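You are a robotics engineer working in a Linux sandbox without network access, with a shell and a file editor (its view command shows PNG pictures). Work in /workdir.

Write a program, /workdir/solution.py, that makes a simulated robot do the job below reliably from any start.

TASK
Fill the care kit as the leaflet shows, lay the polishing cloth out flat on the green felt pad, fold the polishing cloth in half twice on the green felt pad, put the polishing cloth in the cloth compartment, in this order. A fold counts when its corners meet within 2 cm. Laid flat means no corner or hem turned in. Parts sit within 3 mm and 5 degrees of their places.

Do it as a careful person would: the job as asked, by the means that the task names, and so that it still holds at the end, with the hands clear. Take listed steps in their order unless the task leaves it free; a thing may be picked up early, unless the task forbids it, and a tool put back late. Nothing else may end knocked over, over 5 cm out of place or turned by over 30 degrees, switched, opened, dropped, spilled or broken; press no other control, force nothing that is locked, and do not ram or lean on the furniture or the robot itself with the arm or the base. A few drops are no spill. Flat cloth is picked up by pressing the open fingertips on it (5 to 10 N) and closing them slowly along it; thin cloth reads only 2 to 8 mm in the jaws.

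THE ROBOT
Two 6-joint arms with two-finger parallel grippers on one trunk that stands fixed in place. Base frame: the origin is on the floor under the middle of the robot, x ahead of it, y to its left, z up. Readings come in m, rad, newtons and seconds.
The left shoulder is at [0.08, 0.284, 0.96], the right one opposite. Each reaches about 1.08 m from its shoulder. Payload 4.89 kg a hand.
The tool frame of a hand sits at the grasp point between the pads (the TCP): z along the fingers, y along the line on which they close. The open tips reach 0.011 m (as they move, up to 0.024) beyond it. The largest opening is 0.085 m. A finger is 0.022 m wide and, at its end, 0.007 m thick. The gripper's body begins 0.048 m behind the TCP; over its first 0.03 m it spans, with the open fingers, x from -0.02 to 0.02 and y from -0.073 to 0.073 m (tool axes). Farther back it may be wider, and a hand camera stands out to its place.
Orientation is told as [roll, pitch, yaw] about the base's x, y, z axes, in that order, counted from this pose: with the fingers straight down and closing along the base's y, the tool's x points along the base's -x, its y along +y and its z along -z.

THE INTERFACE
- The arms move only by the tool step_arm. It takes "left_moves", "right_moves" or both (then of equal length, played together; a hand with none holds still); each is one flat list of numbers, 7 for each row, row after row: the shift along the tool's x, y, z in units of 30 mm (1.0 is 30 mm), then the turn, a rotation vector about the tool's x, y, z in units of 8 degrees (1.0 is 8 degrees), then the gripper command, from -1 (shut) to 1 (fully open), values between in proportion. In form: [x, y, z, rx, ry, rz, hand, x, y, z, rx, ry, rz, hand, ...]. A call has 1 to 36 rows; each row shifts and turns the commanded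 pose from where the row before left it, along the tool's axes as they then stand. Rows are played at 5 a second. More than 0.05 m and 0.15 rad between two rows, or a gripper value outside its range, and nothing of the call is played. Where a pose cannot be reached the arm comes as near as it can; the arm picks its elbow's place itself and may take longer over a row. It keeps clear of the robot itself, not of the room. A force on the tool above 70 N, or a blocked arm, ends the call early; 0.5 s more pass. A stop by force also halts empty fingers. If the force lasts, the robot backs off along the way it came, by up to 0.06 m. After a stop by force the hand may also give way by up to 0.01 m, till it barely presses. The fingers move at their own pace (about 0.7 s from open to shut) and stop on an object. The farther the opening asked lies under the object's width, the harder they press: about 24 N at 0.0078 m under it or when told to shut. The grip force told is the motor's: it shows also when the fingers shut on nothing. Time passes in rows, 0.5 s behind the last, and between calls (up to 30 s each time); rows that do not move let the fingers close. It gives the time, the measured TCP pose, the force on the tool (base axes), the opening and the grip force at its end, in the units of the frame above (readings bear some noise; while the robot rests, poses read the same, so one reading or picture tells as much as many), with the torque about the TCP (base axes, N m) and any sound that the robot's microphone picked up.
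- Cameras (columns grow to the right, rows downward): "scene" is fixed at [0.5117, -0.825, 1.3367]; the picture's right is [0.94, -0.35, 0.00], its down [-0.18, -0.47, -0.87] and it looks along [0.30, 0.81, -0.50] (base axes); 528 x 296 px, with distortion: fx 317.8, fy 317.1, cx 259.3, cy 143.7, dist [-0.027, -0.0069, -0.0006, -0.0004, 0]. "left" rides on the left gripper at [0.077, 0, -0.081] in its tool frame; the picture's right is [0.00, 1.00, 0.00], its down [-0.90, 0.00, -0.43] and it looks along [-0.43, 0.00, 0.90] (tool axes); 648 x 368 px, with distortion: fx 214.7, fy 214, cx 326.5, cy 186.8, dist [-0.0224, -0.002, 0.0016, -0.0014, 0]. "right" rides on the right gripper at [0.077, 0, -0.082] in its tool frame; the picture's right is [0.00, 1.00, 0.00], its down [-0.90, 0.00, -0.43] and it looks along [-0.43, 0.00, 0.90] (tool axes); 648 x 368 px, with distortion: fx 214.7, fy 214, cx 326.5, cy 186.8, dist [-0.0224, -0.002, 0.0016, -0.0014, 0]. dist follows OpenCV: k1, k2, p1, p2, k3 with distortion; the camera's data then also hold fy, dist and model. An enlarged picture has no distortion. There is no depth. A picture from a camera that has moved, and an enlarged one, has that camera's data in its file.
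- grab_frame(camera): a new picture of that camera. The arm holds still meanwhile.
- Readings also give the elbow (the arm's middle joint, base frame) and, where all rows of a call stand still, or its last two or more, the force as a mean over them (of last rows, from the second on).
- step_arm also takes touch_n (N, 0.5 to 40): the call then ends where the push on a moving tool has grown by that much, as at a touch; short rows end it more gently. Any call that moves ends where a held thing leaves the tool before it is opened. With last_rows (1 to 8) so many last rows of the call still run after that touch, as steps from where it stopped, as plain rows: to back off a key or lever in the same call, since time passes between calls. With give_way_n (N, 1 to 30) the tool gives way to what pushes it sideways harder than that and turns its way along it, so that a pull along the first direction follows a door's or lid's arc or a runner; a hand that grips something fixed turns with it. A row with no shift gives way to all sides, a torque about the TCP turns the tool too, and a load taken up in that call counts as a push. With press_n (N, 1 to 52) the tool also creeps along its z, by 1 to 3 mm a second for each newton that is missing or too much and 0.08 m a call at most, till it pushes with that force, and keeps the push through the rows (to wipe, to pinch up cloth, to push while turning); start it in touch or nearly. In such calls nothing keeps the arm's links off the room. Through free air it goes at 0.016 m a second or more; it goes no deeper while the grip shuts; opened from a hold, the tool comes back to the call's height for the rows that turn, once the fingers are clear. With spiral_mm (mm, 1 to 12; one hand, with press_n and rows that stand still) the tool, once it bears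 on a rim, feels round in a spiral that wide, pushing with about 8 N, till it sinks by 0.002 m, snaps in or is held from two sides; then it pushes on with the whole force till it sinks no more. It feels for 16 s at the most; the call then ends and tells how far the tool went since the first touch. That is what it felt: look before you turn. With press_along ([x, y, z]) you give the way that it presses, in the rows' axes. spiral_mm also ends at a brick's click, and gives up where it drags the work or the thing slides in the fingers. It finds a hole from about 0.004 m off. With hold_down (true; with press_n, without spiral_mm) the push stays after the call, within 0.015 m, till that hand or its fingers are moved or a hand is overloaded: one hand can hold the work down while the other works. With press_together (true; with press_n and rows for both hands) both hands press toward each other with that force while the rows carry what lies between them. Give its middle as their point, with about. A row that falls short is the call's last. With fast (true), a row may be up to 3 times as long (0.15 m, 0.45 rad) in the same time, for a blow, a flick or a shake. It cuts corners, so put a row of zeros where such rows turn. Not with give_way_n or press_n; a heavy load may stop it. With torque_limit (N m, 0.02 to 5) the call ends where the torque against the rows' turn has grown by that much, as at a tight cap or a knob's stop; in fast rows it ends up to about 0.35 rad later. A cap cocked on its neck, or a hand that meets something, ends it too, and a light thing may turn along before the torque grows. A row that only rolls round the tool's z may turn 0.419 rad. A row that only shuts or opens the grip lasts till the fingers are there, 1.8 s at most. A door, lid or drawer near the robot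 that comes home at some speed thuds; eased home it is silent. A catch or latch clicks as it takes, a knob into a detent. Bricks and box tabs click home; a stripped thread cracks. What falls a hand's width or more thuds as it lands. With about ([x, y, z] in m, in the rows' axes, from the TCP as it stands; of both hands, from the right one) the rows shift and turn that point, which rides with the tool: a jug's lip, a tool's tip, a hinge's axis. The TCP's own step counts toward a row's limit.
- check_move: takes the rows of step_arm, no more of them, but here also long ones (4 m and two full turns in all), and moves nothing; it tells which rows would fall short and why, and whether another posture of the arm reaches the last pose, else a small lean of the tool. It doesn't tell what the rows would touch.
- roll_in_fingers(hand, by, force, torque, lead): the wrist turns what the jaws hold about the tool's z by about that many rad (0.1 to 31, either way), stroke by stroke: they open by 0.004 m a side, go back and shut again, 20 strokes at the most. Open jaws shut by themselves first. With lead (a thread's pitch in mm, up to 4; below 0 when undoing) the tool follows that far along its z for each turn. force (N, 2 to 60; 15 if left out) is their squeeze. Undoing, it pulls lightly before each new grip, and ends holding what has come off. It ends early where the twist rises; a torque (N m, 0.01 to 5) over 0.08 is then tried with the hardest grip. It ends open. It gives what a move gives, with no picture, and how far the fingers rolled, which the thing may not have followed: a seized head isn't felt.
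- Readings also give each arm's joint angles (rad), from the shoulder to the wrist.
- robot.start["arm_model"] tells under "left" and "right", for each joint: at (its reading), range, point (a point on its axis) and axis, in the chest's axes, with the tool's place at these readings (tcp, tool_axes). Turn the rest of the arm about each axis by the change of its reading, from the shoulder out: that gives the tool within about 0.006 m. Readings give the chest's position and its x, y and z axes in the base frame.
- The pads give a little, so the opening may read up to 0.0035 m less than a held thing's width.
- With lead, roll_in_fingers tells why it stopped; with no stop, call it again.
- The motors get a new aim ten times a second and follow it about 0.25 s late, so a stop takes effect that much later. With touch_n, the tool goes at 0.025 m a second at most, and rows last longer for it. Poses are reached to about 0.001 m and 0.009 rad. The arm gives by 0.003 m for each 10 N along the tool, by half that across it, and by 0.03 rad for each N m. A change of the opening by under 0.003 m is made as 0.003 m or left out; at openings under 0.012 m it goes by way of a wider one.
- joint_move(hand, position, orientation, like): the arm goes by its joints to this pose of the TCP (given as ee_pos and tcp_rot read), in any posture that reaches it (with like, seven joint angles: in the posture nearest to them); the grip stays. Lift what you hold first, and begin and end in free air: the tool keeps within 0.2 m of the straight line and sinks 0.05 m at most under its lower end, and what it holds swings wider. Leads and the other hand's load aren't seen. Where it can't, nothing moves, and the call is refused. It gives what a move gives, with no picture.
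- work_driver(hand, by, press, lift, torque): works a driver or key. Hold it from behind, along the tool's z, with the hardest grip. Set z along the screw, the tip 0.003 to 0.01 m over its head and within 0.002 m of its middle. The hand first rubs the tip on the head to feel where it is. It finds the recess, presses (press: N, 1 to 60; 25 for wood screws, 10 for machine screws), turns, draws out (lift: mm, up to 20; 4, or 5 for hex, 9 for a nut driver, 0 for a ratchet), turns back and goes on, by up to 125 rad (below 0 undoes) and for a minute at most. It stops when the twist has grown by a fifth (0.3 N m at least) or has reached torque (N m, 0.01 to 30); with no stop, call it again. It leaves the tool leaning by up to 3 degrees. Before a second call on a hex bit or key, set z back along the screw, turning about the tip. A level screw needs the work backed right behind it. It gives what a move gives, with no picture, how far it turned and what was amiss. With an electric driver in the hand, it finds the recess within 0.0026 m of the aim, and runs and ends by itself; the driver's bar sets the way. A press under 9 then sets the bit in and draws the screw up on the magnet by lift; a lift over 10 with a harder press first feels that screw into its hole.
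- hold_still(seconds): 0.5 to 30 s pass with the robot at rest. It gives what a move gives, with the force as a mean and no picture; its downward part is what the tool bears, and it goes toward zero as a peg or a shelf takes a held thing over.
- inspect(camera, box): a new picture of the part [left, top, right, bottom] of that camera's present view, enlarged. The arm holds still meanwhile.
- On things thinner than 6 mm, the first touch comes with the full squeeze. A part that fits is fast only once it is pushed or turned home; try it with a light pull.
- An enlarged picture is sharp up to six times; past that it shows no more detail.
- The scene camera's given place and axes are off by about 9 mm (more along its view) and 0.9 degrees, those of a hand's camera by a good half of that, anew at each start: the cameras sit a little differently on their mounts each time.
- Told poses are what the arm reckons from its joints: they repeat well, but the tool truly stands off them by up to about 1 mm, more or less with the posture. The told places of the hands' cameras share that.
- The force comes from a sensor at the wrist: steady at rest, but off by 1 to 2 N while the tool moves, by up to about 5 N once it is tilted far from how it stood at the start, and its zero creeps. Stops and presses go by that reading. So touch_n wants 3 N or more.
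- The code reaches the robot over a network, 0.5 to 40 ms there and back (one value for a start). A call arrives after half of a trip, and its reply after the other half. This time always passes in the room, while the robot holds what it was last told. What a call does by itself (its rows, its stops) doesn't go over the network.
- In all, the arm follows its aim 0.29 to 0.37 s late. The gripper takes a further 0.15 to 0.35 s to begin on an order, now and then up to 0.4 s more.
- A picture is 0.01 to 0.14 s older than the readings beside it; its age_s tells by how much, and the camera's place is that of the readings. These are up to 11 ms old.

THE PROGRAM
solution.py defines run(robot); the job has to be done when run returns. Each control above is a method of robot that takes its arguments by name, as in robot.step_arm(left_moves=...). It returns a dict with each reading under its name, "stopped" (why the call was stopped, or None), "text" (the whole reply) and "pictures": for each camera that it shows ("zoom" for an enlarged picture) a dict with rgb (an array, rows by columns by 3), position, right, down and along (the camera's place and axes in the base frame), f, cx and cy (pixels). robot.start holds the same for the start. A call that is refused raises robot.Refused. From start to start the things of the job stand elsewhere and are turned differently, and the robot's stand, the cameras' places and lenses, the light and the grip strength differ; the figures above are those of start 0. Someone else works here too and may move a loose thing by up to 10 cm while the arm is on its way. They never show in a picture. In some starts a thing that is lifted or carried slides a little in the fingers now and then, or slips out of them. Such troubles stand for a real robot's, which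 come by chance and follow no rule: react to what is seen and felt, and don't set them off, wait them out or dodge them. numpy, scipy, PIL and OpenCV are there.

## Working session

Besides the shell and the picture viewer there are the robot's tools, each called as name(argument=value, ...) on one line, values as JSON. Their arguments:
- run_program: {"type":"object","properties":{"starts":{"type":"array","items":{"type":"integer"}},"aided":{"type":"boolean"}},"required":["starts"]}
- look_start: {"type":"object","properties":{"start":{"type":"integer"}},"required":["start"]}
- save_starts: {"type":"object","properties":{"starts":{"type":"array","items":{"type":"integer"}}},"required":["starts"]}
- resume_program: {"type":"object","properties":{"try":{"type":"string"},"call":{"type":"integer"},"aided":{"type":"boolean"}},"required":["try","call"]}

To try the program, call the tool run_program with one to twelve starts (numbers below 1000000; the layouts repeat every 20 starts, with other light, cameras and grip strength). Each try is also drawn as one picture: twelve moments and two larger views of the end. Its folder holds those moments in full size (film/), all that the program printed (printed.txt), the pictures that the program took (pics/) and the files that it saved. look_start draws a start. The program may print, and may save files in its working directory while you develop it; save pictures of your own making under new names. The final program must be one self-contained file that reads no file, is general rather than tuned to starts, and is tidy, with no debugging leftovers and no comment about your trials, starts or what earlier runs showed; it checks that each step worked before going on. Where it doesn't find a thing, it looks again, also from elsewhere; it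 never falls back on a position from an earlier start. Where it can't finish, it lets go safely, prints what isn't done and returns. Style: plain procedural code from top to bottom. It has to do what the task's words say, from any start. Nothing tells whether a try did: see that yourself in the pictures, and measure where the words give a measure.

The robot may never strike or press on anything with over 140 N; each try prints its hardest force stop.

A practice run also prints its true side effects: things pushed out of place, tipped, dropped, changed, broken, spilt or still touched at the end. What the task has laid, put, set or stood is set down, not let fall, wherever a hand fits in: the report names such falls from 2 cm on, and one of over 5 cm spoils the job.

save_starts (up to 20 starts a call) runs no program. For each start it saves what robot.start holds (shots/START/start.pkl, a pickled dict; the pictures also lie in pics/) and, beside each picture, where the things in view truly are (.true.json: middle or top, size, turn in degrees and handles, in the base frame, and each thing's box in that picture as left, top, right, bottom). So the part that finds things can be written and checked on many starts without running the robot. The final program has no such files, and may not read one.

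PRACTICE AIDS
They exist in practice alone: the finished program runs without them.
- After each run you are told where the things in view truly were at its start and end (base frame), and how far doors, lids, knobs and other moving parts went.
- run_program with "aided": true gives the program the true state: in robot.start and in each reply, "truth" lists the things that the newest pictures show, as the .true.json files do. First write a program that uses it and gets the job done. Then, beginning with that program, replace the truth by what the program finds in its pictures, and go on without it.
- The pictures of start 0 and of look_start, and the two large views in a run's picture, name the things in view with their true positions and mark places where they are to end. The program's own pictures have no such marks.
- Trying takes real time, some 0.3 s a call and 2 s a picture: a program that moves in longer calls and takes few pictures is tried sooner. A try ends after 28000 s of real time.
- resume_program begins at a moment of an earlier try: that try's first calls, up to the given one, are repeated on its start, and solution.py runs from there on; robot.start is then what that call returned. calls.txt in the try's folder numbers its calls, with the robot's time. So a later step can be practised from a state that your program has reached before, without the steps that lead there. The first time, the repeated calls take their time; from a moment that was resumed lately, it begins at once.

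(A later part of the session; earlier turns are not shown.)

```bash
cd /workdir; cat src/60_fold.py; cat mk.sh; ls dev | head -100
```

```text
# ---------------------------------------------------------------- folding the cloth and putting it away

PINCH_WIDTH = 0.041
OVERHANG = 0.023
HEM_PITCH = 1.1
CREASE_PITCH = 1.2
CREASE_BITE = 0.007
TOE_IN = {"left": 0.1, "right": -0.4}


def pinch_pose(hand, spot, yaw, lean):
    """The pose for a pinch of flat cloth; it leans only in the plane of the pads, as far as reach demands."""
    while True:
        q = pose(spot + 0.011 * abs(np.sin(lean)) * UP + 0.02 * lean * heading(yaw), yaw, lean * heading(yaw)[:2])
        outward = np.sign((spot - S["base"][hand]) @ heading(yaw))
        if stretch(hand, shifted(q, 0.01 * UP)) < LONGEST_STRETCH + 0.005 or abs(lean) > 0.6:
            return q
        lean += 0.03 * outward


def pinch(poses):
    """Press the open fingertips on the flat cloth, shut them slowly and lift it a little.

    Returns whether each hand has a clean ridge of two layers; if not, the cloth is put down again.
    """
    follow({hand: [reachable(hand, q[:3] + 0.07 * UP, q[3], q[4:]), shifted(q, 0.01 * UP)]
            for hand, q in poses.items()}, widths=[PINCH_WIDTH] * 2)
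    pressed = {}
    for hand, q in poses.items():
        move(hand, shifted(q, 0.004 * UP), shifted(q, -0.01 * UP), step=0.004, touch_n=3)
        pressed[hand] = shifted(q, (here(hand)[2] - q[2] - 0.0033) * UP)
    follow({hand: [q] * 8 for hand, q in pressed.items()}, widths=[*np.linspace(PINCH_WIDTH, 0, 7), 0])
    follow({hand: [shifted(q, 0.012 * UP), shifted(q, 0.025 * UP), shifted(q, 0.025 * UP)] for hand, q in pressed.items()})
    if all(S["one layer"] + 0.00015 < opening(hand) < 0.0045 for hand in poses):
        S["two layers"] = min(opening(hand) for hand in poses)
        return True
    follow({hand: [shifted(q, 0.008 * UP)] for hand, q in pressed.items()}, 0.012)
    let_go(list(poses))
    return False


def strip_middle():
    """The y of the folded cloth's middle: on the pad, and where both arms reach it."""
    return np.clip(0.13, S["pad"][1] - 0.075, S["pad"][1] + 0.075)


def far_hem(spots, along):
    """From the left hand as it stands: where the strip's far end is, in line with each of these spots."""
    centre = np.mean(spots, 0)
    points = cloth_points(look("left", centre, 0.2), centre, 0.12, pad_top() + 0.002)
    in_line = [points[np.abs((points - spot) @ leftward(along)) < 0.01] - spot for spot in spots]
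    return np.array([spot + along * ((line @ along).max() if len(line) else 0) for spot, line in zip(spots, in_line)])


def pinch_middles(corners, aside):
    """Pinch the middles of the cloth's far and near hems."""
    poses = {}
    for hand, left, right, inward, lean in (("left", corners[0], corners[3], -0.022, 0.0),
                                            ("right", corners[1], corners[2], 0.015, 0.1)):
        hem = unit(right - left)
        spot = left + (max(apart(left, right) / 2, SIDE / 2 - 0.001) + aside) * hem + inward * leftward(hem)
        poses[hand] = pinch_pose(hand, at_height(spot, pad_top()), bearing(leftward(hem)), lean)
    return pinch(poses)


def fold_once():
    """Lift the pinched cloth so that it hangs double, and lay it down on the pad as a strip.

    The strip is then drawn toward the robot till its end juts out over the table's edge.
    """
    start = {hand: here(hand) for hand in HANDS}
    span, skew = apart(start["left"], start["right"]), bearing(start["left"] - start["right"])
    first = at_height(start["left"] + start["right"], 2 * pad_top()) / 2

    def carry(way, step):
        follow({hand: [reachable(hand, middle + side * span * heading(angle), start[hand][3] + angle - skew,
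                                 start[hand][4:]) for middle, angle in way]
                for hand, side in (("left", 0.5), ("right", -0.5))}, step)

    last, left = vec(S["pad"][0] - 0.025, strip_middle() - 0.074, pad_top()), vec(0, 1, 0)
    carry([(first + 0.08 * UP, skew), (first + 0.15 * UP, skew), (last + 0.17 * left + 0.17 * UP, 0)], 0.02)
    carry([(last + behind * left + height * UP, 0)
           for behind, height in ((0.17, 0.135), (0.14, 0.125), (0.08, 0.08), (0, 0.012))], 0.015)
    last = vec(S["edge"] - 0.003 + span / 2, last[1], pad_top() + 0.012)
    for _ in range(3):
        if not all(holds_cloth(hand) for hand in HANDS):
            break
        carry([(last, 0.025)], 0.012)
        end = far_hem([at_height(here("left"), pad_top()) + (0.02, 0.105, 0)], vec(1, 0, 0))[0]
        lack = OVERHANG - SIDE + end[0] - S["edge"]
        if abs(lack) < 0.003:
            break
        last[0] -= np.clip(lack if lack > 0 else lack - 0.008, -0.03, 0.03)
    held = all(holds_cloth(hand) for hand in HANDS)
    let_go(HANDS)
    return held


def sight_folded(height, size, thickness):
    """The folded cloth's points, its corners, and the way from its near end to its far end."""
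    park("right")
    spot = vec(S["pad"][0] - 0.03, strip_middle(), S["table"])
    points = cloth_points(look_down("left", spot, height, size), spot, 0.24, pad_top() + thickness)
    if not len(points):
        return points, np.zeros((4, 3)), vec(1, 0, 0)
    corners = corners_of(points)[0] * (1, 1, 0) + pad_top() * UP
    return points, corners, unit(corners[0] + corners[3] - corners[1] - corners[2])


def is_neat(points, along, length, width):
    """Whether the cloth fills a rectangle that is no larger than this."""
    sides = (np.ptp(points @ along), np.ptp(points @ leftward(along))) if len(points) else (0, 0)
    return 0.8 * length < sides[0] < length and 0.75 * width < sides[1] < width and area(points) > 0.8 * np.prod(sides)


def hem_pose(hand, tip, along, pitch):
    """A hand's pose on a hem that runs across a direction. It is pitched forward as far as reach demands."""
    while True:
        tilt = Rotation.from_rotvec(-pitch * leftward(along)) * Rotation.from_rotvec(-TOE_IN[hand] * along)
        q = pose_of(tip, tilt.as_matrix() @ tool_axes(pose(tip, bearing(along) - np.sign(TOE_IN[hand]) * QUARTER)))
        if stretch(hand, q) < LONGEST_STRETCH or pitch > 0.7:
            return q
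        pitch += 0.02


def follow_hem(way, along, step, widths=None):
    """Move both hands; each entry of the way holds their fingertips' places and their pitch."""
    return follow({hand: [hem_pose(hand, tips[k], along, pitch) for tips, pitch in way]
                   for k, hand in enumerate(HANDS)}, step, widths)


def grasp_hem(near, along):
    """Take the strip's drooping end by its faces; the lower fingers swing it up before the jaws shut."""
    def jaws(gap, ahead, height):
        lower = near + ahead * along + height * UP
        return lower + gap / 2 * (np.cos(HEM_PITCH) * along + np.sin(HEM_PITCH) * UP), HEM_PITCH

    def work_jaws(stages):
        follow_hem([jaws(*stage) for stage in stages], along, 0.02, [stage[0] for stage in stages])

    aside = np.outer((1, -1), leftward(along))
    way_in = [(near + 0.1 * aside + 0.18 * UP, 0.4), (near + 0.02 * aside - 0.04 * along + 0.08 * UP, 0.9),
              jaws(0.056, -0.045, -0.03), jaws(0.056, -0.02, -0.03), jaws(0.056, 0.005, -0.03)]
    closing = [(0.056, 0.005, -0.024), (0.05, 0.005, -0.018), (0.044, 0.004, -0.012), (0.038, 0.002, -0.006),
               (0.032, 0, -0.001), (0.024, 0, 0.001), (0.016, -0.001, 0.002), (0.008, -0.002, 0.003)] + [(0, 0, 0.006)] * 3
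    if follow_hem(way_in, along, 0.035, [0.056] * 5):
        work_jaws(closing)
        if clamped(HANDS, 0.005):
            return True
        work_jaws([(0.032, -0.002, 0.003)] * 3 + closing[3::-1])
    follow_hem(way_in[::-1], along, 0.035, [0.056] * 5)
    return False


def fold_again(corners, along):
    """Turn the end of the strip that juts out over onto its other end.

    The arch is just taut enough for the fold to reach the strip's middle before it closes to a crease.
    """
    far_left, near_left, near_right, far_right = corners
    near = np.array([near_left - 0.022 * leftward(along), near_right + 0.026 * leftward(along)])
    near -= np.outer(near[:, 0] - S["edge"] + 0.009, along) / along[0]
    far = far_left - np.outer((0.022, 0.022 + apart(*near)), unit(far_left - far_right))
    bite = SIDE - np.linalg.norm(far - near, axis=1)
    if bite.min() < 0.004 or not grasp_hem(near, along):
        return False

    def arch(end, stations):
        follow_hem([(near + share * (end - near) + height * UP, pitch) for share, height, pitch in stations], along, 0.02)

    arch(far - np.outer(bite + 0.02, along),
         ((0.03, 0.045, 0.9), (0.15, 0.08, 0.55), (0.32, 0.104, 0.2), (0.52, 0.115, 0), (0.68, 0.107, -0.15)))
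    end = far_hem(far, along) - np.outer(bite + 0.015, along)
    arch(end, ((0.8, 0.085, -0.2), (0.9, 0.054, -0.2), (1, 0.019, 0)))
    held = all(opening(hand) > 0.0007 for hand in HANDS)
    follow_hem([(end + ahead * along + height * UP, 0) for ahead, height in ((0.012, 0.019), (0.03, 0.016), (0.03, 0.046))],
               along, 0.005, [0.03] * 3)
    follow_hem([(end + 0.04 * np.outer((1, -1), leftward(along)) + 0.13 * UP, 0)], along, 0.04)
    return held


def sweep_corners(corner, along):
    """Pass the shut fingertips low over the place where the cloth's corners meet, to lay down any that stands up."""
    for out in (unit(2 * along + leftward(along)), unit(along + 2 * leftward(along))):
        way = [reachable("left", corner + ahead * out + height * UP, bearing(out) - QUARTER)
               for ahead, height in ((-0.04, 0.04), (-0.04, 0.012), (-0.026, 0.0085), (0.018, 0.0075), (0.026, 0.04))]
        move("left", way[0], step=0.048, width=0)
        move("left", *way[1:], step=0.012)


def fold_cloth(corners):
    """Fold the flat cloth twice. Returns the packet's points and its direction."""
    for aside in (0, -0.003, 0.003, 0):
        if pinch_middles(corners, aside):
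            break
        watch_pad()
        corners = smoothed_corners()
        if corners is None:
            raise Stuck("the cloth no longer lies flat")
    else:
        raise Stuck("the cloth could not be pinched")
    fold_once()
    for _ in range(3):
        strip, corners, along = sight_folded(0.26, 0.44, 0.002)
        if not is_neat(strip, along, 0.3, 0.175):
            raise Stuck("the first fold is not neat")
        if fold_again(corners, along):
            break
    park("right")
    sweep_corners(corners[0], along)
    packet, _, along = sight_folded(0.22, 0.36, 0.005)
    if not is_neat(packet, along, 0.175, 0.175):
        raise Stuck("the second fold is not neat")
    return packet, along


def overhang_at(y):
    """How far the cloth juts out over the table's edge."""
    spot = vec(S["edge"], y, S["table"])
    move("right", pose(spot + (0.065, 0, 0.07)))
    points = cloth_points(look("right", spot, 0.16), spot, 0.08, S["table"] + 0.002, past_edge=0.05)
    return S["edge"] - points[np.abs(points[:, 1] - y) < 0.01][:, 0].min(initial=S["edge"] + 0.08)


def draw_to_edge(way_down, y):
    """Come down on the packet with the open fingertips and draw it along, till they stand over the table's edge."""
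    move("right", shifted(way_down[0], 0.08 * UP), shifted(way_down[0], 0.016 * UP), width=0.04)
    move("right", *way_down, step=0.003)
    move("right", here("right"), here("right"), press_n=6)
    move("right", pose(vec(min(S["edge"] + 0.006, here("right")[0]), y, here("right")[2])), step=0.006, press_n=6)
    last = pose(vec(S["edge"] - 0.007, y, here("right")[2] - 0.002))
    move("right", shifted(here("right"), -0.002 * UP), last, step=0.006)
    move("right", shifted(last, 0.04 * UP), step=0.015)


def slide_to_edge(points, along):
    """Press the packet's last fold flat and draw it by that till it juts out over the table's edge. Returns its y.

    The flat crease ties the top layer to the bottom one, so that the layers do not slide on each other.
    """
    across = leftward(along)
    middle = ((points @ across).max() + (points @ across).min()) / 2
    crease = farthest(points[np.abs(points @ across - middle) < 0.001], -along)
    draw_to_edge([pose(at_height(crease + behind * along, pad_top() + height), bearing(along))
                  for behind, height in ((0.003, 0.0123), (0.013, 0.0063), (0.015, 0.0033))], crease[1])
    return crease[1]


def grasp_crease(y, juts):
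    """Take the crease that juts out by its faces. Returns how deep it then lies in the jaws, or 0.

    The lower finger comes up under it as the jaws shut. Jaws that find only the outer layer draw it
    farther out and take a deeper bite.
    """
    def jaws(gap, ahead, height):
        lower = vec(S["edge"] + ahead, y, S["table"] + height)
        return pose(lower + gap / 2 * vec(np.cos(CREASE_PITCH), 0, np.sin(CREASE_PITCH)), -QUARTER, (CREASE_PITCH, 0))

    def work_jaws(stages, ahead):
        follow({"right": [jaws(gap, ahead, height) for gap, height in stages]}, 0.02, [gap for gap, _ in stages])

    ahead = min(CREASE_BITE - juts, -0.003)
    way_in = [pose(vec(S["edge"] - 0.04, y, S["table"] + 0.09), -QUARTER, (0.8, 0))]
    way_in += [jaws(0.048, ahead - back, -0.022) for back in (0.04, 0.016, 0)]
    closing = [(0.048, -0.022), (0.04, -0.014), (0.032, -0.007), (0.024, -0.002), (0.016, 0), (0.008, 0.001)]
    if move("right", *way_in, step=0.025, width=0.048):
        for drawn_out in (0, 0.015):
            work_jaws(closing[1:] + [(0, 0.003)] * 3, ahead)
            if not clamped(["right"], 0.007):
                break
            if drawn_out or opening("right") > S["two layers"] + 0.00055:
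                return juts + ahead + drawn_out
            move("right", jaws(0, ahead - 0.015, 0.003), step=0.005)
            work_jaws(closing[::-1], ahead - 0.015)
            move("right", way_in[-1])
    move("right", *way_in[::-1], step=0.025, width=0.048)
    return 0


def take_packet(points, along):
    """Bring the packet to the table's edge and take it by its crease. Returns how deep that lies in the jaws, or 0."""
    y = slide_to_edge(points, along)
    for _ in range(4):
        juts = overhang_at(y)
        if juts > CREASE_BITE + 0.002:
            bite = grasp_crease(y, juts)
            if bite:
                return bite
        elif juts > -0.03:
            draw_to_edge([pose(vec(S["edge"] + 0.011 - juts, y, pad_top() + height)) for height in (0.0083, 0.0013)], y)
        else:
            break
    return 0


def lay_in_compartment(bite):
    """Lift the held packet till it hangs, and draw it over the tray's near wall, which keeps its layers together.

    The fingers point the way of the draw, so that the packet meets the wall with its bulging side.
    """
    ahead = heading(wrap(S["tray"][3], np.pi))
    floor, q = placed(S["tray"], COMPARTMENT), here("right")

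    def at(x, height, pitch):
        return reachable("right", floor + x * ahead + height * UP, bearing(ahead) - QUARTER, pitch * ahead[:2])

    peel = [pose(q[:3] + (x, 0, z), -QUARTER, (pitch, 0)) for x, z, pitch in ((0, 0.04, 1.0), (0.03, 0.1, 0.7), (0.08, 0.18, 0.5))]
    move("right", *peel, at(-0.17, 0.18, 0.5), step=0.02)
    move("right", at(-0.17, 0.15, 0.5), at(-0.135, 0.138, 0.5), at(-0.08, 0.12, 0.4), step=0.014)
    move("right", at(-0.02, 0.085, 0.3), at(0.037 - bite, 0.045, 0.2), at(0.065 - bite, 0.018, 0.2), step=0.014)
    q = here("right")
    follow({"right": [q, q, shifted(q, 0.01 * UP + 0.008 * ahead), shifted(q, 0.1 * UP + 0.008 * ahead)]}, 0.015, [0.022] * 4)


def lies_in_compartment():
    pic = view_tray(COMPARTMENT[1])
    floor = placed(S["tray"], COMPARTMENT)
    points = cloth_points(pic, floor, 0.16, floor[2] + 0.008, in_tray=True)
    return area(points) > 0.6 * (SIDE / 2) ** 2 and np.abs((points - floor) @ turn(S["tray"][3]))[:, :2].max() < 0.098


def stow_cloth(packet, along):
    park("left")
    view_tray(COMPARTMENT[1])
    for _ in range(2):
        bite = take_packet(packet, along) if len(packet) else 0
        if bite:
            break
        packet, _, along = sight_folded(0.22, 0.36, 0.005)
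        park("left")
    else:
        raise Stuck("the folded cloth could not be taken")
    lay_in_compartment(bite)
    if not lies_in_compartment():
        raise Stuck("the cloth does not lie within its compartment")
#!/bin/bash
cd /workdir; cat src/*.py dev/dbg.py > solution.py; [ -n "$2" ] && python3 dev/st.py "$2" >> solution.py; cat dev/$1.py >> solution.py; python3 -m py_compile solution.py
base.py
bk.py
cal.py
d1.py
dbg.py
e1.py
e10.py
e11.py
e12.py
e13.py
e14.py
e15.py
e16.py
e17.py
e18.py
e19.py
e2.py
e20.py
e21.py
e22.py
e23.py
e3.py
e4.py
e5.py
e6.py
e7.py
e8.py
e9.py
fold_flip_v1.py
grey.py
hm.py
k1.py
k2.py
k3.py
k4.py
k5.py
k6.py
kb.py
kin.py
last_wrapped.py
lg.sh
lk.py
m1.py
m4.py
mkstate.py
mm.py
mp.py
nose.py
off.py
oh.py
ov.py
pk.py
pp.py
pt.py
r_chk.py
r_cloth.py
r_draws.py
r_f.py
r_f1.py
r_full.py
r_kit.py
r_p.py
r_spread.py
r_stow.py
r_stow.tpl
r_sv.py
r_w.py
r_x.py
src_061
src_094
src_103
src_108
src_114
src_123
st.py
sv.py
t1.py
t10.py
t11.py
t2.py
t3.py
t4.py
t5.py
t6.py
t7.py
t7b.py
t8.py
t9.py
tab.py
tn.py
tone.py
tone2.py
tr.py
tt.py
tvs.py
v.sh
vis.py
x.sh
x1.tpl
x10.tpl
```

```bash
cd /workdir; cat dev/dbg.py dev/r_full.py dev/r_kit.py; cat dev/off.py; cat dev/lk.py; cat dev/mp.py; cat dev/x.sh; ls runs/124_start414 | head -80
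```

```text
# ---- dev helpers
import pickle, time, sys, traceback
D = dict(n=0, calls=0, truth={}, t0=time.time())
def log(*a):
    with open('log.txt', 'a') as f: print(*a, file=f)
def r3(v, k=4): return np.round(np.array(v, float), k).tolist()
def who():
    return '/'.join([f.name for f in traceback.extract_stack()[:-2] if f.name not in ('follow', 'move', '<module>', 'run', 'look', 'call', 'wrapped', '<lambda>', '<listcomp>','<dictcomp>') and f.filename == who.__code__.co_filename][-2:])
class Spy:
    def __init__(s, robot): s.r = robot; s.start = robot.start; s.Refused = robot.Refused
    def __getattr__(s, name):
        def call(**kw):
            r = getattr(s.r, name)(**kw); D['calls'] += 1
            D['truth'].update({t['name']: t for t in r.get('truth') or []})
            if name in ('grab_frame', 'inspect'):
                pic = dict(list(r['pictures'].values())[0]); h = kw['camera']; pic.update(hand=h, truth=r.get('truth'))
                if h in HANDS: pic.update(q=here(h), width=opening(h))
                pic['S'] = {k: v for k, v in S.items() if k not in ('robot', 'now') and not callable(v)}
                D['n'] += 1; D['last'] = r.get('truth'); tag = f"{D['n']:03d}_{who().split('/')[-1]}"
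                pickle.dump(pic, open(tag + '.pkl', 'wb')); log(f"#{D['calls']} PIC {tag} {h}")
            else:
                old = S['now']; S['now'] = r
                for h in HANDS:
                    if h + '_moves' in kw or kw.get('hand') == h:
                        extra = [l[:160] for l in r['text'].split('\n') if not l.startswith(('chest', 'left joints', 'right joints', 'left_', 'right_', 't:', 'stopped'))]
                        log(f"#{D['calls']} t={r['t']:.1f} {who()} {h[0]} q={r3(here(h))} F={r[h+'_wrist_force']} w={r[h+'_width']}", (r['stopped'] or '')[:90], extra or '')
                S['now'] = old
            return r
        return call
def keep(tag): pickle.dump({k: v for k, v in S.items() if k not in ('robot', 'now') and not callable(v)}, open(f'{tag}.state', 'wb')); log('STATE', tag, D['calls'])
def hook(name, after):
    f = globals()[name]
    def wrapped(*a, **k):
        out = f(*a, **k)
        try: after(out, *a, **k)
        except Exception as e: log('hook', name, repr(e))
        return out
    globals()[name] = wrapped
def seen(name): return {t['name']: t for t in D.get('last') or []}.get(name)
hook('fit_part', lambda o, pic, n, pl: log('   fit', n, r3(o[0]), round(o[1], 2), 'err', seen(n) and r3((o[0][:2] - seen(n)['centre'][:2]) * 1000, 1), seen(n) and seen(n)['centre']))
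hook('track_tray', lambda o, *a: log('   tray', o, r3(S['tray']), [(t['name'], t.get('centre'), t.get('yaw')) for t in D.get('last') or [] if 'tray' in t['name'] or (t['name'] in PARTS and t['name'] not in S['loose'] and t['name'] not in S['packed'])]))
hook('spot_parts', lambda o, *a: log('   spot', {n: round(apart(p, D['truth'][n]['centre']) * 1000) if n in D['truth'] else r3(p) for n, p in S['loose'].items()}))
hook('plan_grasp', lambda o, *a: log('   plan', o and {k: round(float(v), 3) for k, v in o.items()}))
hook('survey', lambda o: (log('   survey', {k: r3(S[k]) for k in ('pad', 'tray', 'edge', 'table')}, {h: r3(S['mount'][h] * 1000, 1) for h in HANDS}), keep('survey')))
def spy(tag, at=None, size=0.5):
    pic = D.get('scene')
    if pic is None: pic = D['scene'] = dict(position=vec(0.5117,-0.825,1.3367), right=vec(.94,-.35,0), down=vec(-.18,-.47,-.87), along=vec(.3,.81,-.5))
    at = vec(S['pad'][0]-0.12, S['pad'][1]-0.03, 0.76) if at is None else at
    d = at - pic['position']; z = d @ pic['along']; u = 318*(d@pic['right'])/z+259; v = 317*(d@pic['down'])/z+144; s = 318*size/z/2
    r = S['robot'].r.inspect(camera='scene', box=[int(max(0,u-s*1.4)), int(max(0,v-s*0.8)), int(min(528,u+s*1.4)), int(min(296,v+s*0.8))]); D['calls'] += 1; D['n'] += 1
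    pickle.dump(dict(rgb=r['pictures']['zoom']['rgb'][::-1,::-1]), open(f"{D['n']:03d}_spy_{tag}.pkl", 'wb'))
    t = {t['name']: t for t in r.get('truth') or []}.get('polishing cloth'); log(f"#{D['calls']} SPY", tag, t and (t['own_corners'], t['top_z'], t['lies_open']))
def cl():
    t = seen('polishing cloth'); return t and (t['own_corners'], t['top_z'], t['lies_open'])
hook('cloth_points', lambda o, *a, **k: cl() and log('   cloth', cl(), gaps(seen('polishing cloth'))))
def resume(robot, state):
    import base64
    now = robot.start if 'left_ee_pos' in robot.start else robot.step_arm(left_moves=[0]*6+[-1])
    key = min(state, key=lambda k: abs(k[0] - now['t'])); log('resume', key, now['t'])
    S.clear(); S.update(pickle.loads(base64.b64decode(state[key]))); S['robot'] = Spy(robot); S['now'] = now
    for h in HANDS: S['grip'][h] = 0 if opening(h) < 0.01 else opening(h)
def quick(robot):
    begin(Spy(robot)); T = {t['name']: t for t in robot.start['truth']}; p = T['green felt pad']['top']
    S.update(pad=vec(p[0], p[1], 0.74, 0), table=0.74, edge=p[0] - 0.2, tray=vec(p[0] + 0.067, p[1] - 0.385, 0.74, 0), packed=[], loose={}, end=-0.6)
    c = T['cork block']['centre']; D['seed'] = int(robot.start['pictures']['scene']['rgb'].sum()) % 100000
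def peek(cam='scene', box=(100, 90, 300, 210), tag=None):
    r = S['robot'].r.inspect(camera=cam, box=list(box)); D['calls'] += 1
    if tag: D['n'] += 1; pickle.dump(dict(rgb=r['pictures']['zoom']['rgb'][::-1,::-1]), open(f"{D['n']:03d}_spy_{tag}.pkl", 'wb'))
    return {t['name']: t for t in r.get('truth') or []}.get('polishing cloth')
def gaps(t):
    c = np.array(t['own_corners']); d = np.linalg.norm(c[:, None] - c, axis=-1) * 1000
    return sorted(np.round(d[np.triu_indices(4, 1)]).astype(int).tolist())
def order():
    c = np.array(seen('polishing cloth')['own_corners']); m = c.mean(0)
    S['order'] = [int(np.argmax((c - m) @ heading((k + 0.5) * QUARTER))) for k in range(4)]
def signed(t=None, skew=0.0):
    """NL-FL, NR-FR, FR-FL in strip axes (along, across), mm"""
    t = t or seen('polishing cloth'); c = np.array(t['own_corners'])[S['order']] @ turn(skew) * 1000
    return dict(far=r3(c[0] - c[3], 0), near=r3(c[1] - c[2], 0), flap=r3(((c[1] + c[2]) - (c[0] + c[3])) / 2, 0), gaps=gaps(t), top=t['top_z'], open=t['lies_open'])
def spy_pinch():
    for h, i, j in (('left', 0, 3), ('right', 1, 2)):
        t = peek() if h == 'left' else t
        if t:
            d = np.linalg.norm((np.array(t['own_corners'])[S['order']] - here(h)[:3])[:, :2], axis=1) * 1000
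            print('   pinch', h, 'top', round(d[i]), 'bottom', round(d[j]), 'w', opening(h))
hook('drawn_cloth', lambda o, *a: log('   drawn', r3([o[:, 1].min(), o[:, 1].max(), area(o) / SIDE ** 2], 3)))
hook('corners_of', lambda o, p: log('   corners', r3(o[0][:, :2], 3), 'blunt', round(o[1], 3), 'area', round(area(p) / SIDE ** 2, 3)))
def raw(t=None):
    t = t or peek(); return t and np.round(np.array(t['own_corners'])[S['order']] * 1000).astype(int).tolist()
def short(t=None):
    d = signed(t); return [[int(v) for v in d[k]] for k in ('far', 'near', 'flap')] + ['max', max(d['gaps']) if max(d['gaps']) < 200 else d['gaps'][1]]
def side(tag, at, size=0.1):
    pic = look('left', at, size)
hook('fit_lying', lambda o, pic, n, pl: log('   ! lying', n, r3(o[0], 3), round(o[1], 2), seen(n) and seen(n)['centre']))
hook('stand_up', lambda o, n, pl: log('   ! stand_up', n, o))
hook('sight_on_tray', lambda o, n: log('   ! on tray', n, o is not None and r3(o, 3), seen(n) and seen(n)['centre']))

def _held(name, grasp):
    t = seen(name)
    if t:
        e = (vec(*t['centre']) - held_place(name, grasp)[:3] - height_of(name) / 2 * UP) * 1000
        log('   held', name, r3(e, 1), t.get('yaw'))
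        if np.abs(e).max() > 3: log('   ! held', name, r3(e, 1))
_seat = seat_part
def seat_part(name, grasp, probes):
    _held(name, grasp); D['probes'] = 0; ok = _seat(name, grasp, probes)
    D.setdefault('pr', []).append(D['probes'])
    if not ok: log('   ! seat failed', name)
    return ok
hook('lower_onto', lambda o, *a: D.update(probes=D.get('probes', 0) + 1))
hook('sight_tray', lambda o, *a: S['packed'] and log('   ! sight_tray', r3(o)))
def _kit(o):
    keep('kit'); T = D['truth']; tr = T['care kit tray']; place = vec(*tr['centre'][:2], 0.74, np.radians(tr['yaw'] + 90))
    e = {n: np.linalg.norm(vec(*T[n]['centre']) - placed(place, vec(*POCKETS[n], TRAY_FLOOR + height_of(n) / 2))) for n in PARTS}
    log('   = kit', round(S['now']['t']), 'probes', ''.join(map(str, D.get('pr', []))), 'worst', round(max(e.values()) * 1000))
hook('fill_kit', _kit)
hook('draw_onto_pad', lambda o, *a: D.update(draws=D.get('draws', 0) + 1))
hook('stroke', lambda o, *a: D.update(strokes=D.get('strokes', 0) + 1))
def _flat(o):
    if seen('polishing cloth'): order()
    keep('flat'); log('   = flat', o is not None, 'draws', D.get('draws'), 'strokes', D.get('strokes'), cl() and (cl()[1:], gaps(seen('polishing cloth'))))
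hook('smoothed_corners', _flat)
hook('pinch', lambda o, p: log('   = pinch', o, [opening(h) for h in p]))
hook('grasp_hem', lambda o, *a: log('   = hem', o, [opening(h) for h in HANDS]))
hook('grasp_crease', lambda o, *a: log('   = crease', o, opening('right')))
def _neat(o, points, along, length, width):
    sides = (np.ptp(points @ along), np.ptp(points @ leftward(along))); tag = 'strip' if length > 0.2 else 'packet'
    keep(tag); log('   =', tag, o, r3(sides, 3), round(area(points) / np.prod(sides), 3), seen('polishing cloth') and (seen('polishing cloth')['top_z'], short()))
hook('is_neat', _neat)
hook('overhang_at', lambda o, *a: log('   = slid', round(o, 3), S['robot'].r.start.get('truth') and short(peek(box=(60, 70, 330, 230)))))
hook('lies_in_compartment', lambda o: log('   = end', o, seen('polishing cloth') and short()))
def _ironed(o, hand, *way, **k):
    if k.get('press_n') and len(way) == 2: look('right', here('right')[:3], 0.16)
hook('move', _ironed)
def report():
    for l in open('log.txt'):
        l = l.rstrip()
        if l.startswith(('   !', 'hook', '   = kit', '   = end')) or l.startswith('   =') and 'False' in l: print(l.strip()[:150].replace('np.float64', ''))
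        elif 'stopped in' in l and 'as was asked' not in l or 'left the tool' in l or ('TOUCH' in l or 'as was asked' in l) and ('pick_part' in l or 'drag' in l): print('!', l[:45], l[l.find(' w='):][:70])
    print(round(S['now']['t']), round(time.time() - D['t0']))
_run = run
def run(robot):
    try: _run(Spy(robot))
    finally: report()
def kit_report():
    L = [l.rstrip() for l in open('log.txt')]
    for l in L:
        if ('stopped' in l and 'as was asked' not in l) or ('stopped' in l and 'pick_part' in l) or l.startswith('   !'): print(l[:60], l[l.find(' w='):][:70] if ' w=' in l else l[60:160])
    print('overviews', sum('PIC' in l and 'overview' in l for l in L) // 2, 'picks', sum(l.startswith('   fit') for l in L), 'spirals', sum('seat_part' in l and 'felt' in l for l in L))
def _held(o, name, grasp):
    t = seen(name)
    if t:
        e = (vec(*t['centre']) - held_place(name, grasp)[:3] - PARTS[name]['height'] / 2 * UP) * 1000
        log('   held', name, r3(e, 1), t.get('yaw'))
        if np.abs(e).max() > 3: log('   ! held', name, r3(e, 1))
_seat = seat_part
def seat_part(name, grasp):
    _held(None, name, grasp); ok = _seat(name, grasp)
    if not ok: log('   ! seat failed', name)
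    return ok
def run(robot):
    begin(Spy(robot))
    try:
        survey(); fill_kit()
    finally:
        kit_report(); print(len(S['packed']), S['now']['t'], round(time.time()-D['t0']))
import sys,glob,pickle,os
for f in sorted(glob.glob('/workdir/src/*.py')): exec(compile(open(f).read(),f,'exec'))
np.set_printoptions(precision=4,suppress=True,linewidth=200)
S["grey"]={}; S["mount"]={h:np.zeros(6) for h in HANDS}
def L(d,n):
    p=pickle.load(open(f'{d}/{n}.pkl','rb')); return prepared(p,p['hand'],p['q'],p['width'])
def TR(d):
    s=int(d.split('start')[1])%20; import json; T={}
    for f in glob.glob(f'/workdir/shots/{s}/pics/*.true.json'): T.update({t['name']:t for t in json.load(open(f))['things']})
    for f in glob.glob(d+'/p_*.pkl'): T.update({t['name']:t for t in pickle.load(open(f,'rb'))['truth'] or []})
    return T
def show(ims,cols,W=None,out='v/a.png'):
    ims=[np.clip(i,0,255).astype(np.uint8) for i in ims]; ims=[i if i.ndim==3 else np.dstack([i]*3) for i in ims]
    W=W or 1400//cols; H=int(W*ims[0].shape[0]/ims[0].shape[1]); ims=[cv2.resize(i,(W,H),interpolation=cv2.INTER_AREA) for i in ims]
    while len(ims)%cols: ims.append(ims[0]*0)
    cv2.imwrite(out,np.vstack([np.hstack(ims[i:i+cols]) for i in range(0,len(ims),cols)])[...,::-1])
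def tv(pic,c,half,z,cell=0.001,image=None):
    return np.ascontiguousarray(sample(pic,pic['rgb'] if image is None else image,grid(c,half,z,cell))[::-1,::-1])
DS=sorted(glob.glob('runs/03[23]_start*'))
def LS(f):
    f=glob.glob('runs/'+f+'*.pkl')[0]; p=pickle.load(open(f,'rb')); S.update(p['S']); o=prepared(p,p['hand'],p['q'],p['width']); o['T']={t['name']:t for t in p.get('truth') or []}; return o
def LG(f,G=None):
    f=f if f.endswith('.pkl') else glob.glob('runs/'+f+'*.pkl')[0]; p=pickle.load(open(f,'rb')); S.update(p['S']); h=p['hand']
    if G and h in S['grey']:
        k=G/S['grey'][h].mean(); S['grey']=dict(S['grey']); S['grey'][h]=S['grey'][h]*k; p['rgb']=np.clip(p['rgb']*k,0,255).astype(np.uint8)
    o=prepared(p,h,p['q'],p['width']); o['T']={t['name']:t for t in p.get('truth') or []}; return o
def LH(f,G=None,gam=1.35):
    p=pickle.load(open(f,'rb')); S.update(p['S']); h=p['hand']
    if G and h in S['grey'] and S['grey'][h].mean()<G-8:
        g=S['grey'][h]; gam=1+(gam-1)*min(1,(G-g.mean())/45); S['grey']=dict(S['grey']); S['grey'][h]=g*G/g.mean()
        p['rgb']=np.clip(S['grey'][h]*((p['rgb']+4.0)/g)**gam-4,0,255).astype(np.uint8)
    o=prepared(p,h,p['q'],p['width']); o['T']={t['name']:t for t in p.get('truth') or []}; return o
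exec(open('dev/off.py').read())
ims=[]
for f in sys.argv[1:]:
    p=LG(f); r=lambda i: np.ascontiguousarray(i[::-1,::-1])
    ims+=[r(p['rgb'])]+[r(likeness(p,t)*255) for t in ('lacquer','cork','beech','brown','red','yellow','shiny black')]
show(ims,4,380)
import cv2,numpy as np,sys,glob,pickle
# usage: mp.py cols width glob...   (pkl pictures, turned upright)
cols=int(sys.argv[1]); W=int(sys.argv[2]); ims=[]
for g in sys.argv[3:]:
    for f in sorted(glob.glob('runs/'+g+'.pkl')):
        im=np.ascontiguousarray(pickle.load(open(f,'rb'))['rgb'][::-1,::-1,::-1]); h,w=im.shape[:2]
        im=cv2.resize(im,(W,int(W*368/648)),interpolation=cv2.INTER_AREA); cv2.putText(im,f[5:-4].replace('_start',' '),(3,12),0,0.4,(255,0,255)); ims.append(im)
while len(ims)%cols: ims.append(ims[0]*0)
cv2.imwrite('v/a.png',np.vstack([np.hstack(ims[i:i+cols]) for i in range(0,len(ims),cols)]))
#!/bin/bash
# x.sh template 'params' state
cd /workdir; python3 -c "
import sys; open('dev/r_x.py','w').write(open('dev/$1.tpl').read().replace('PARAMS', sys.argv[1]))" "$2"; ./mk.sh r_x "$3"
001_survey.pkl
002_sight_tray.pkl
003_survey.pkl
004_survey.pkl
005_survey.pkl
006_survey.pkl
007_survey.pkl
008_survey.pkl
009_overview.pkl
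010_overview.pkl
011_overview.pkl
012_pick_part.pkl
013_pack_part.pkl
014_pick_part.pkl
015_pick_part.pkl
016_sight_tray.pkl
017_overview.pkl
018_overview.pkl
019_overview.pkl
020_pick_part.pkl
021_sight_tray.pkl
022_overview.pkl
023_overview.pkl
024_overview.pkl
025_pick_part.pkl
026_sight_tray.pkl
027_overview.pkl
028_overview.pkl
029_overview.pkl
030_pick_part.pkl
031_sight_tray.pkl
032_overview.pkl
033_overview.pkl
034_overview.pkl
035_pick_part.pkl
036_sight_tray.pkl
037_overview.pkl
038_overview.pkl
039_overview.pkl
040_pick_part.pkl
calls.txt
film
film.png
log.txt
pics
printed.txt
solution.py
survey.state
```

```bash
cd /workdir; python3 dev/mp.py 3 520 '124_start414/03[6-9]*' '124_start414/040*' '124_start415/06[89]*' '124_start415/07[0-5]*'; grep -n "left the tool" -B6 -A10 runs/124_start414/log.txt | cut -c1-220 | head -60
```

```text
51-#38 t=55.6 pack_part/pick_part r q=[0.661, -0.1247, 0.8568, -0.386, -0.0039, 0.0037] F=[0.0, 0.1, -0.2] w=0.0708  
52-#39 PIC 015_pick_part right
53-   fit cork block [0.6612, -0.1252, 0.7395, -0.3865] 0.86 err [1.2, -0.2] [0.66, -0.125, 0.755]
54-#40 t=56.8 pack_part/pick_part r q=[0.6622, -0.1255, 0.7788, -0.386, 0.0046, -0.0019] F=[-0.1, 0.7, -0.1] w=0.0704  
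55-#41 t=58.4 pack_part/pick_part r q=[0.6613, -0.1249, 0.7555, -0.386, -0.0013, 0.0048] F=[0.3, 0.1, 0.2] w=0.0704  
56-#42 t=60.4 pick_part/set_grip r q=[0.6613, -0.1248, 0.7555, -0.386, -0.002, 0.003] F=[0.4, 0.2, 0.0] w=0.0499  
57:#43 t=61.6 carry_part/<genexpr> r q=[0.6609, -0.1246, 0.805, -0.386, 0.0019, 0.0046] F=[0.3, 0.7, -0.6] w=0.0392 stopped in row 3 (right hand): the held thing left the tool; the commanded pose is now the 
58-#44 t=62.4 pack_part/lower_onto r q=[0.6609, -0.1246, 0.8049, -0.386, 0.0019, 0.0046] F=[0.4, 0.9, -0.7] w=0.0  
59-#45 t=65.8 pack_part/lower_onto r q=[0.6613, -0.1247, 0.7699, -0.386, -0.0037, -0.0039] F=[0.1, 0.3, 1.1] w=0.0 stopped in row 15 (right hand): the force on the tool changed by as much as was asked; the 
60-#46 t=67.6 pack_part/set_grip r q=[0.6615, -0.1246, 0.7699, -0.386, -0.0061, -0.0018] F=[0.2, 0.1, 0.1] w=0.0557  
61-#47 t=68.8 find_and_pack/rise r q=[0.6616, -0.1248, 0.858, -0.386, -0.0061, -0.0018] F=[0.2, 0.6, -0.8] w=0.0557  
62-#48 t=70.4 search_for/sight_tray r q=[0.7125, -0.2714, 0.9789, 0.0018, -0.096, 0.0048] F=[-0.2, 1.0, -0.9] w=0.0557  
63-#49 PIC 016_sight_tray right
64-   ! sight_tray [0.8633, -0.2726, 0.7395, -0.0078]
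65-#50 t=72.3 search_for/overview r q=[0.7135, -0.1923, 0.9589, 0.0002, -0.205, -0.002] F=[-0.8, 0.4, -0.5] w=0.0  
66-#51 PIC 017_overview right
67-#52 t=74.0 search_for/overview r q=[0.7126, -0.353, 0.9599, -0.002, -0.197, 0.0004] F=[-0.4, 1.1, -0.3] w=0.0  
--
74-#57 PIC 020_pick_part right
75-   fit cork block [0.6614, -0.1319, 0.7395, -0.5697] 0.88 err [0.4, 0.1] [0.661, -0.132, 0.755]
76-#58 t=81.3 pack_part/pick_part r q=[0.6605, -0.1315, 0.7792, -0.572, -0.0028, -0.0006] F=[0.3, 0.1, 0.3] w=0.0704  
77-#59 t=82.9 pack_part/pick_part r q=[0.6611, -0.1324, 0.755, -0.572, -0.0028, -0.0006] F=[0.4, 1.4, 0.4] w=0.0704  
78-#60 t=84.9 pick_part/set_grip r q=[0.6614, -0.1325, 0.7548, -0.572, 0.001, 0.0053] F=[0.3, 0.6, 0.1] w=0.0499  
79-#61 t=86.1 carry_part/<genexpr> r q=[0.6614, -0.1325, 0.8052, -0.572, 0.0005, 0.0044] F=[0.2, 0.4, -0.9] w=0.0499  
80:#62 t=88.3 carry_part/<genexpr> r q=[0.8201, -0.3231, 0.806, -0.049, -0.0029, 0.0021] F=[-0.1, 0.5, 0.2] w=0.0156 stopped in row 9 (right hand): the held thing left the tool; the commanded pose is now the 
81-#63 t=89.1 carry_part/<genexpr> r q=[0.8201, -0.3234, 0.8099, -0.049, -0.003, 0.0001] F=[0.0, 0.4, -0.5] w=0.0  
82-#64 t=90.7 pack_part/set_grip r q=[0.82, -0.3233, 0.81, -0.049, -0.003, 0.0001] F=[-0.1, 0.7, -0.3] w=0.0548  
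83-#65 t=91.7 find_and_pack/rise r q=[0.8198, -0.3234, 0.8572, -0.049, -0.003, 0.0001] F=[0.5, 0.4, -0.4] w=0.0548  
84-#66 t=93.0 search_for/sight_tray r q=[0.7133, -0.2733, 0.9798, 0.0, -0.098, 0.0] F=[-0.1, 0.8, -0.4] w=0.0548  
85-#67 PIC 021_sight_tray right
86-   ! sight_tray [0.8631, -0.2725, 0.7395, -0.0075]
87-#68 t=95.1 search_for/overview r q=[0.7733, -0.2919, 0.9594, 0.179, -0.2029, 0.0034] F=[-0.9, 1.1, -0.2] w=0.0  
88-#69 PIC 022_overview right
89-#70 t=97.4 search_for/overview r q=[0.7731, -0.134, 0.9593, 0.1793, -0.2024, 0.0004] F=[-0.6, 0.9, -0.8] w=0.0  
90-#71 PIC 023_overview right
```

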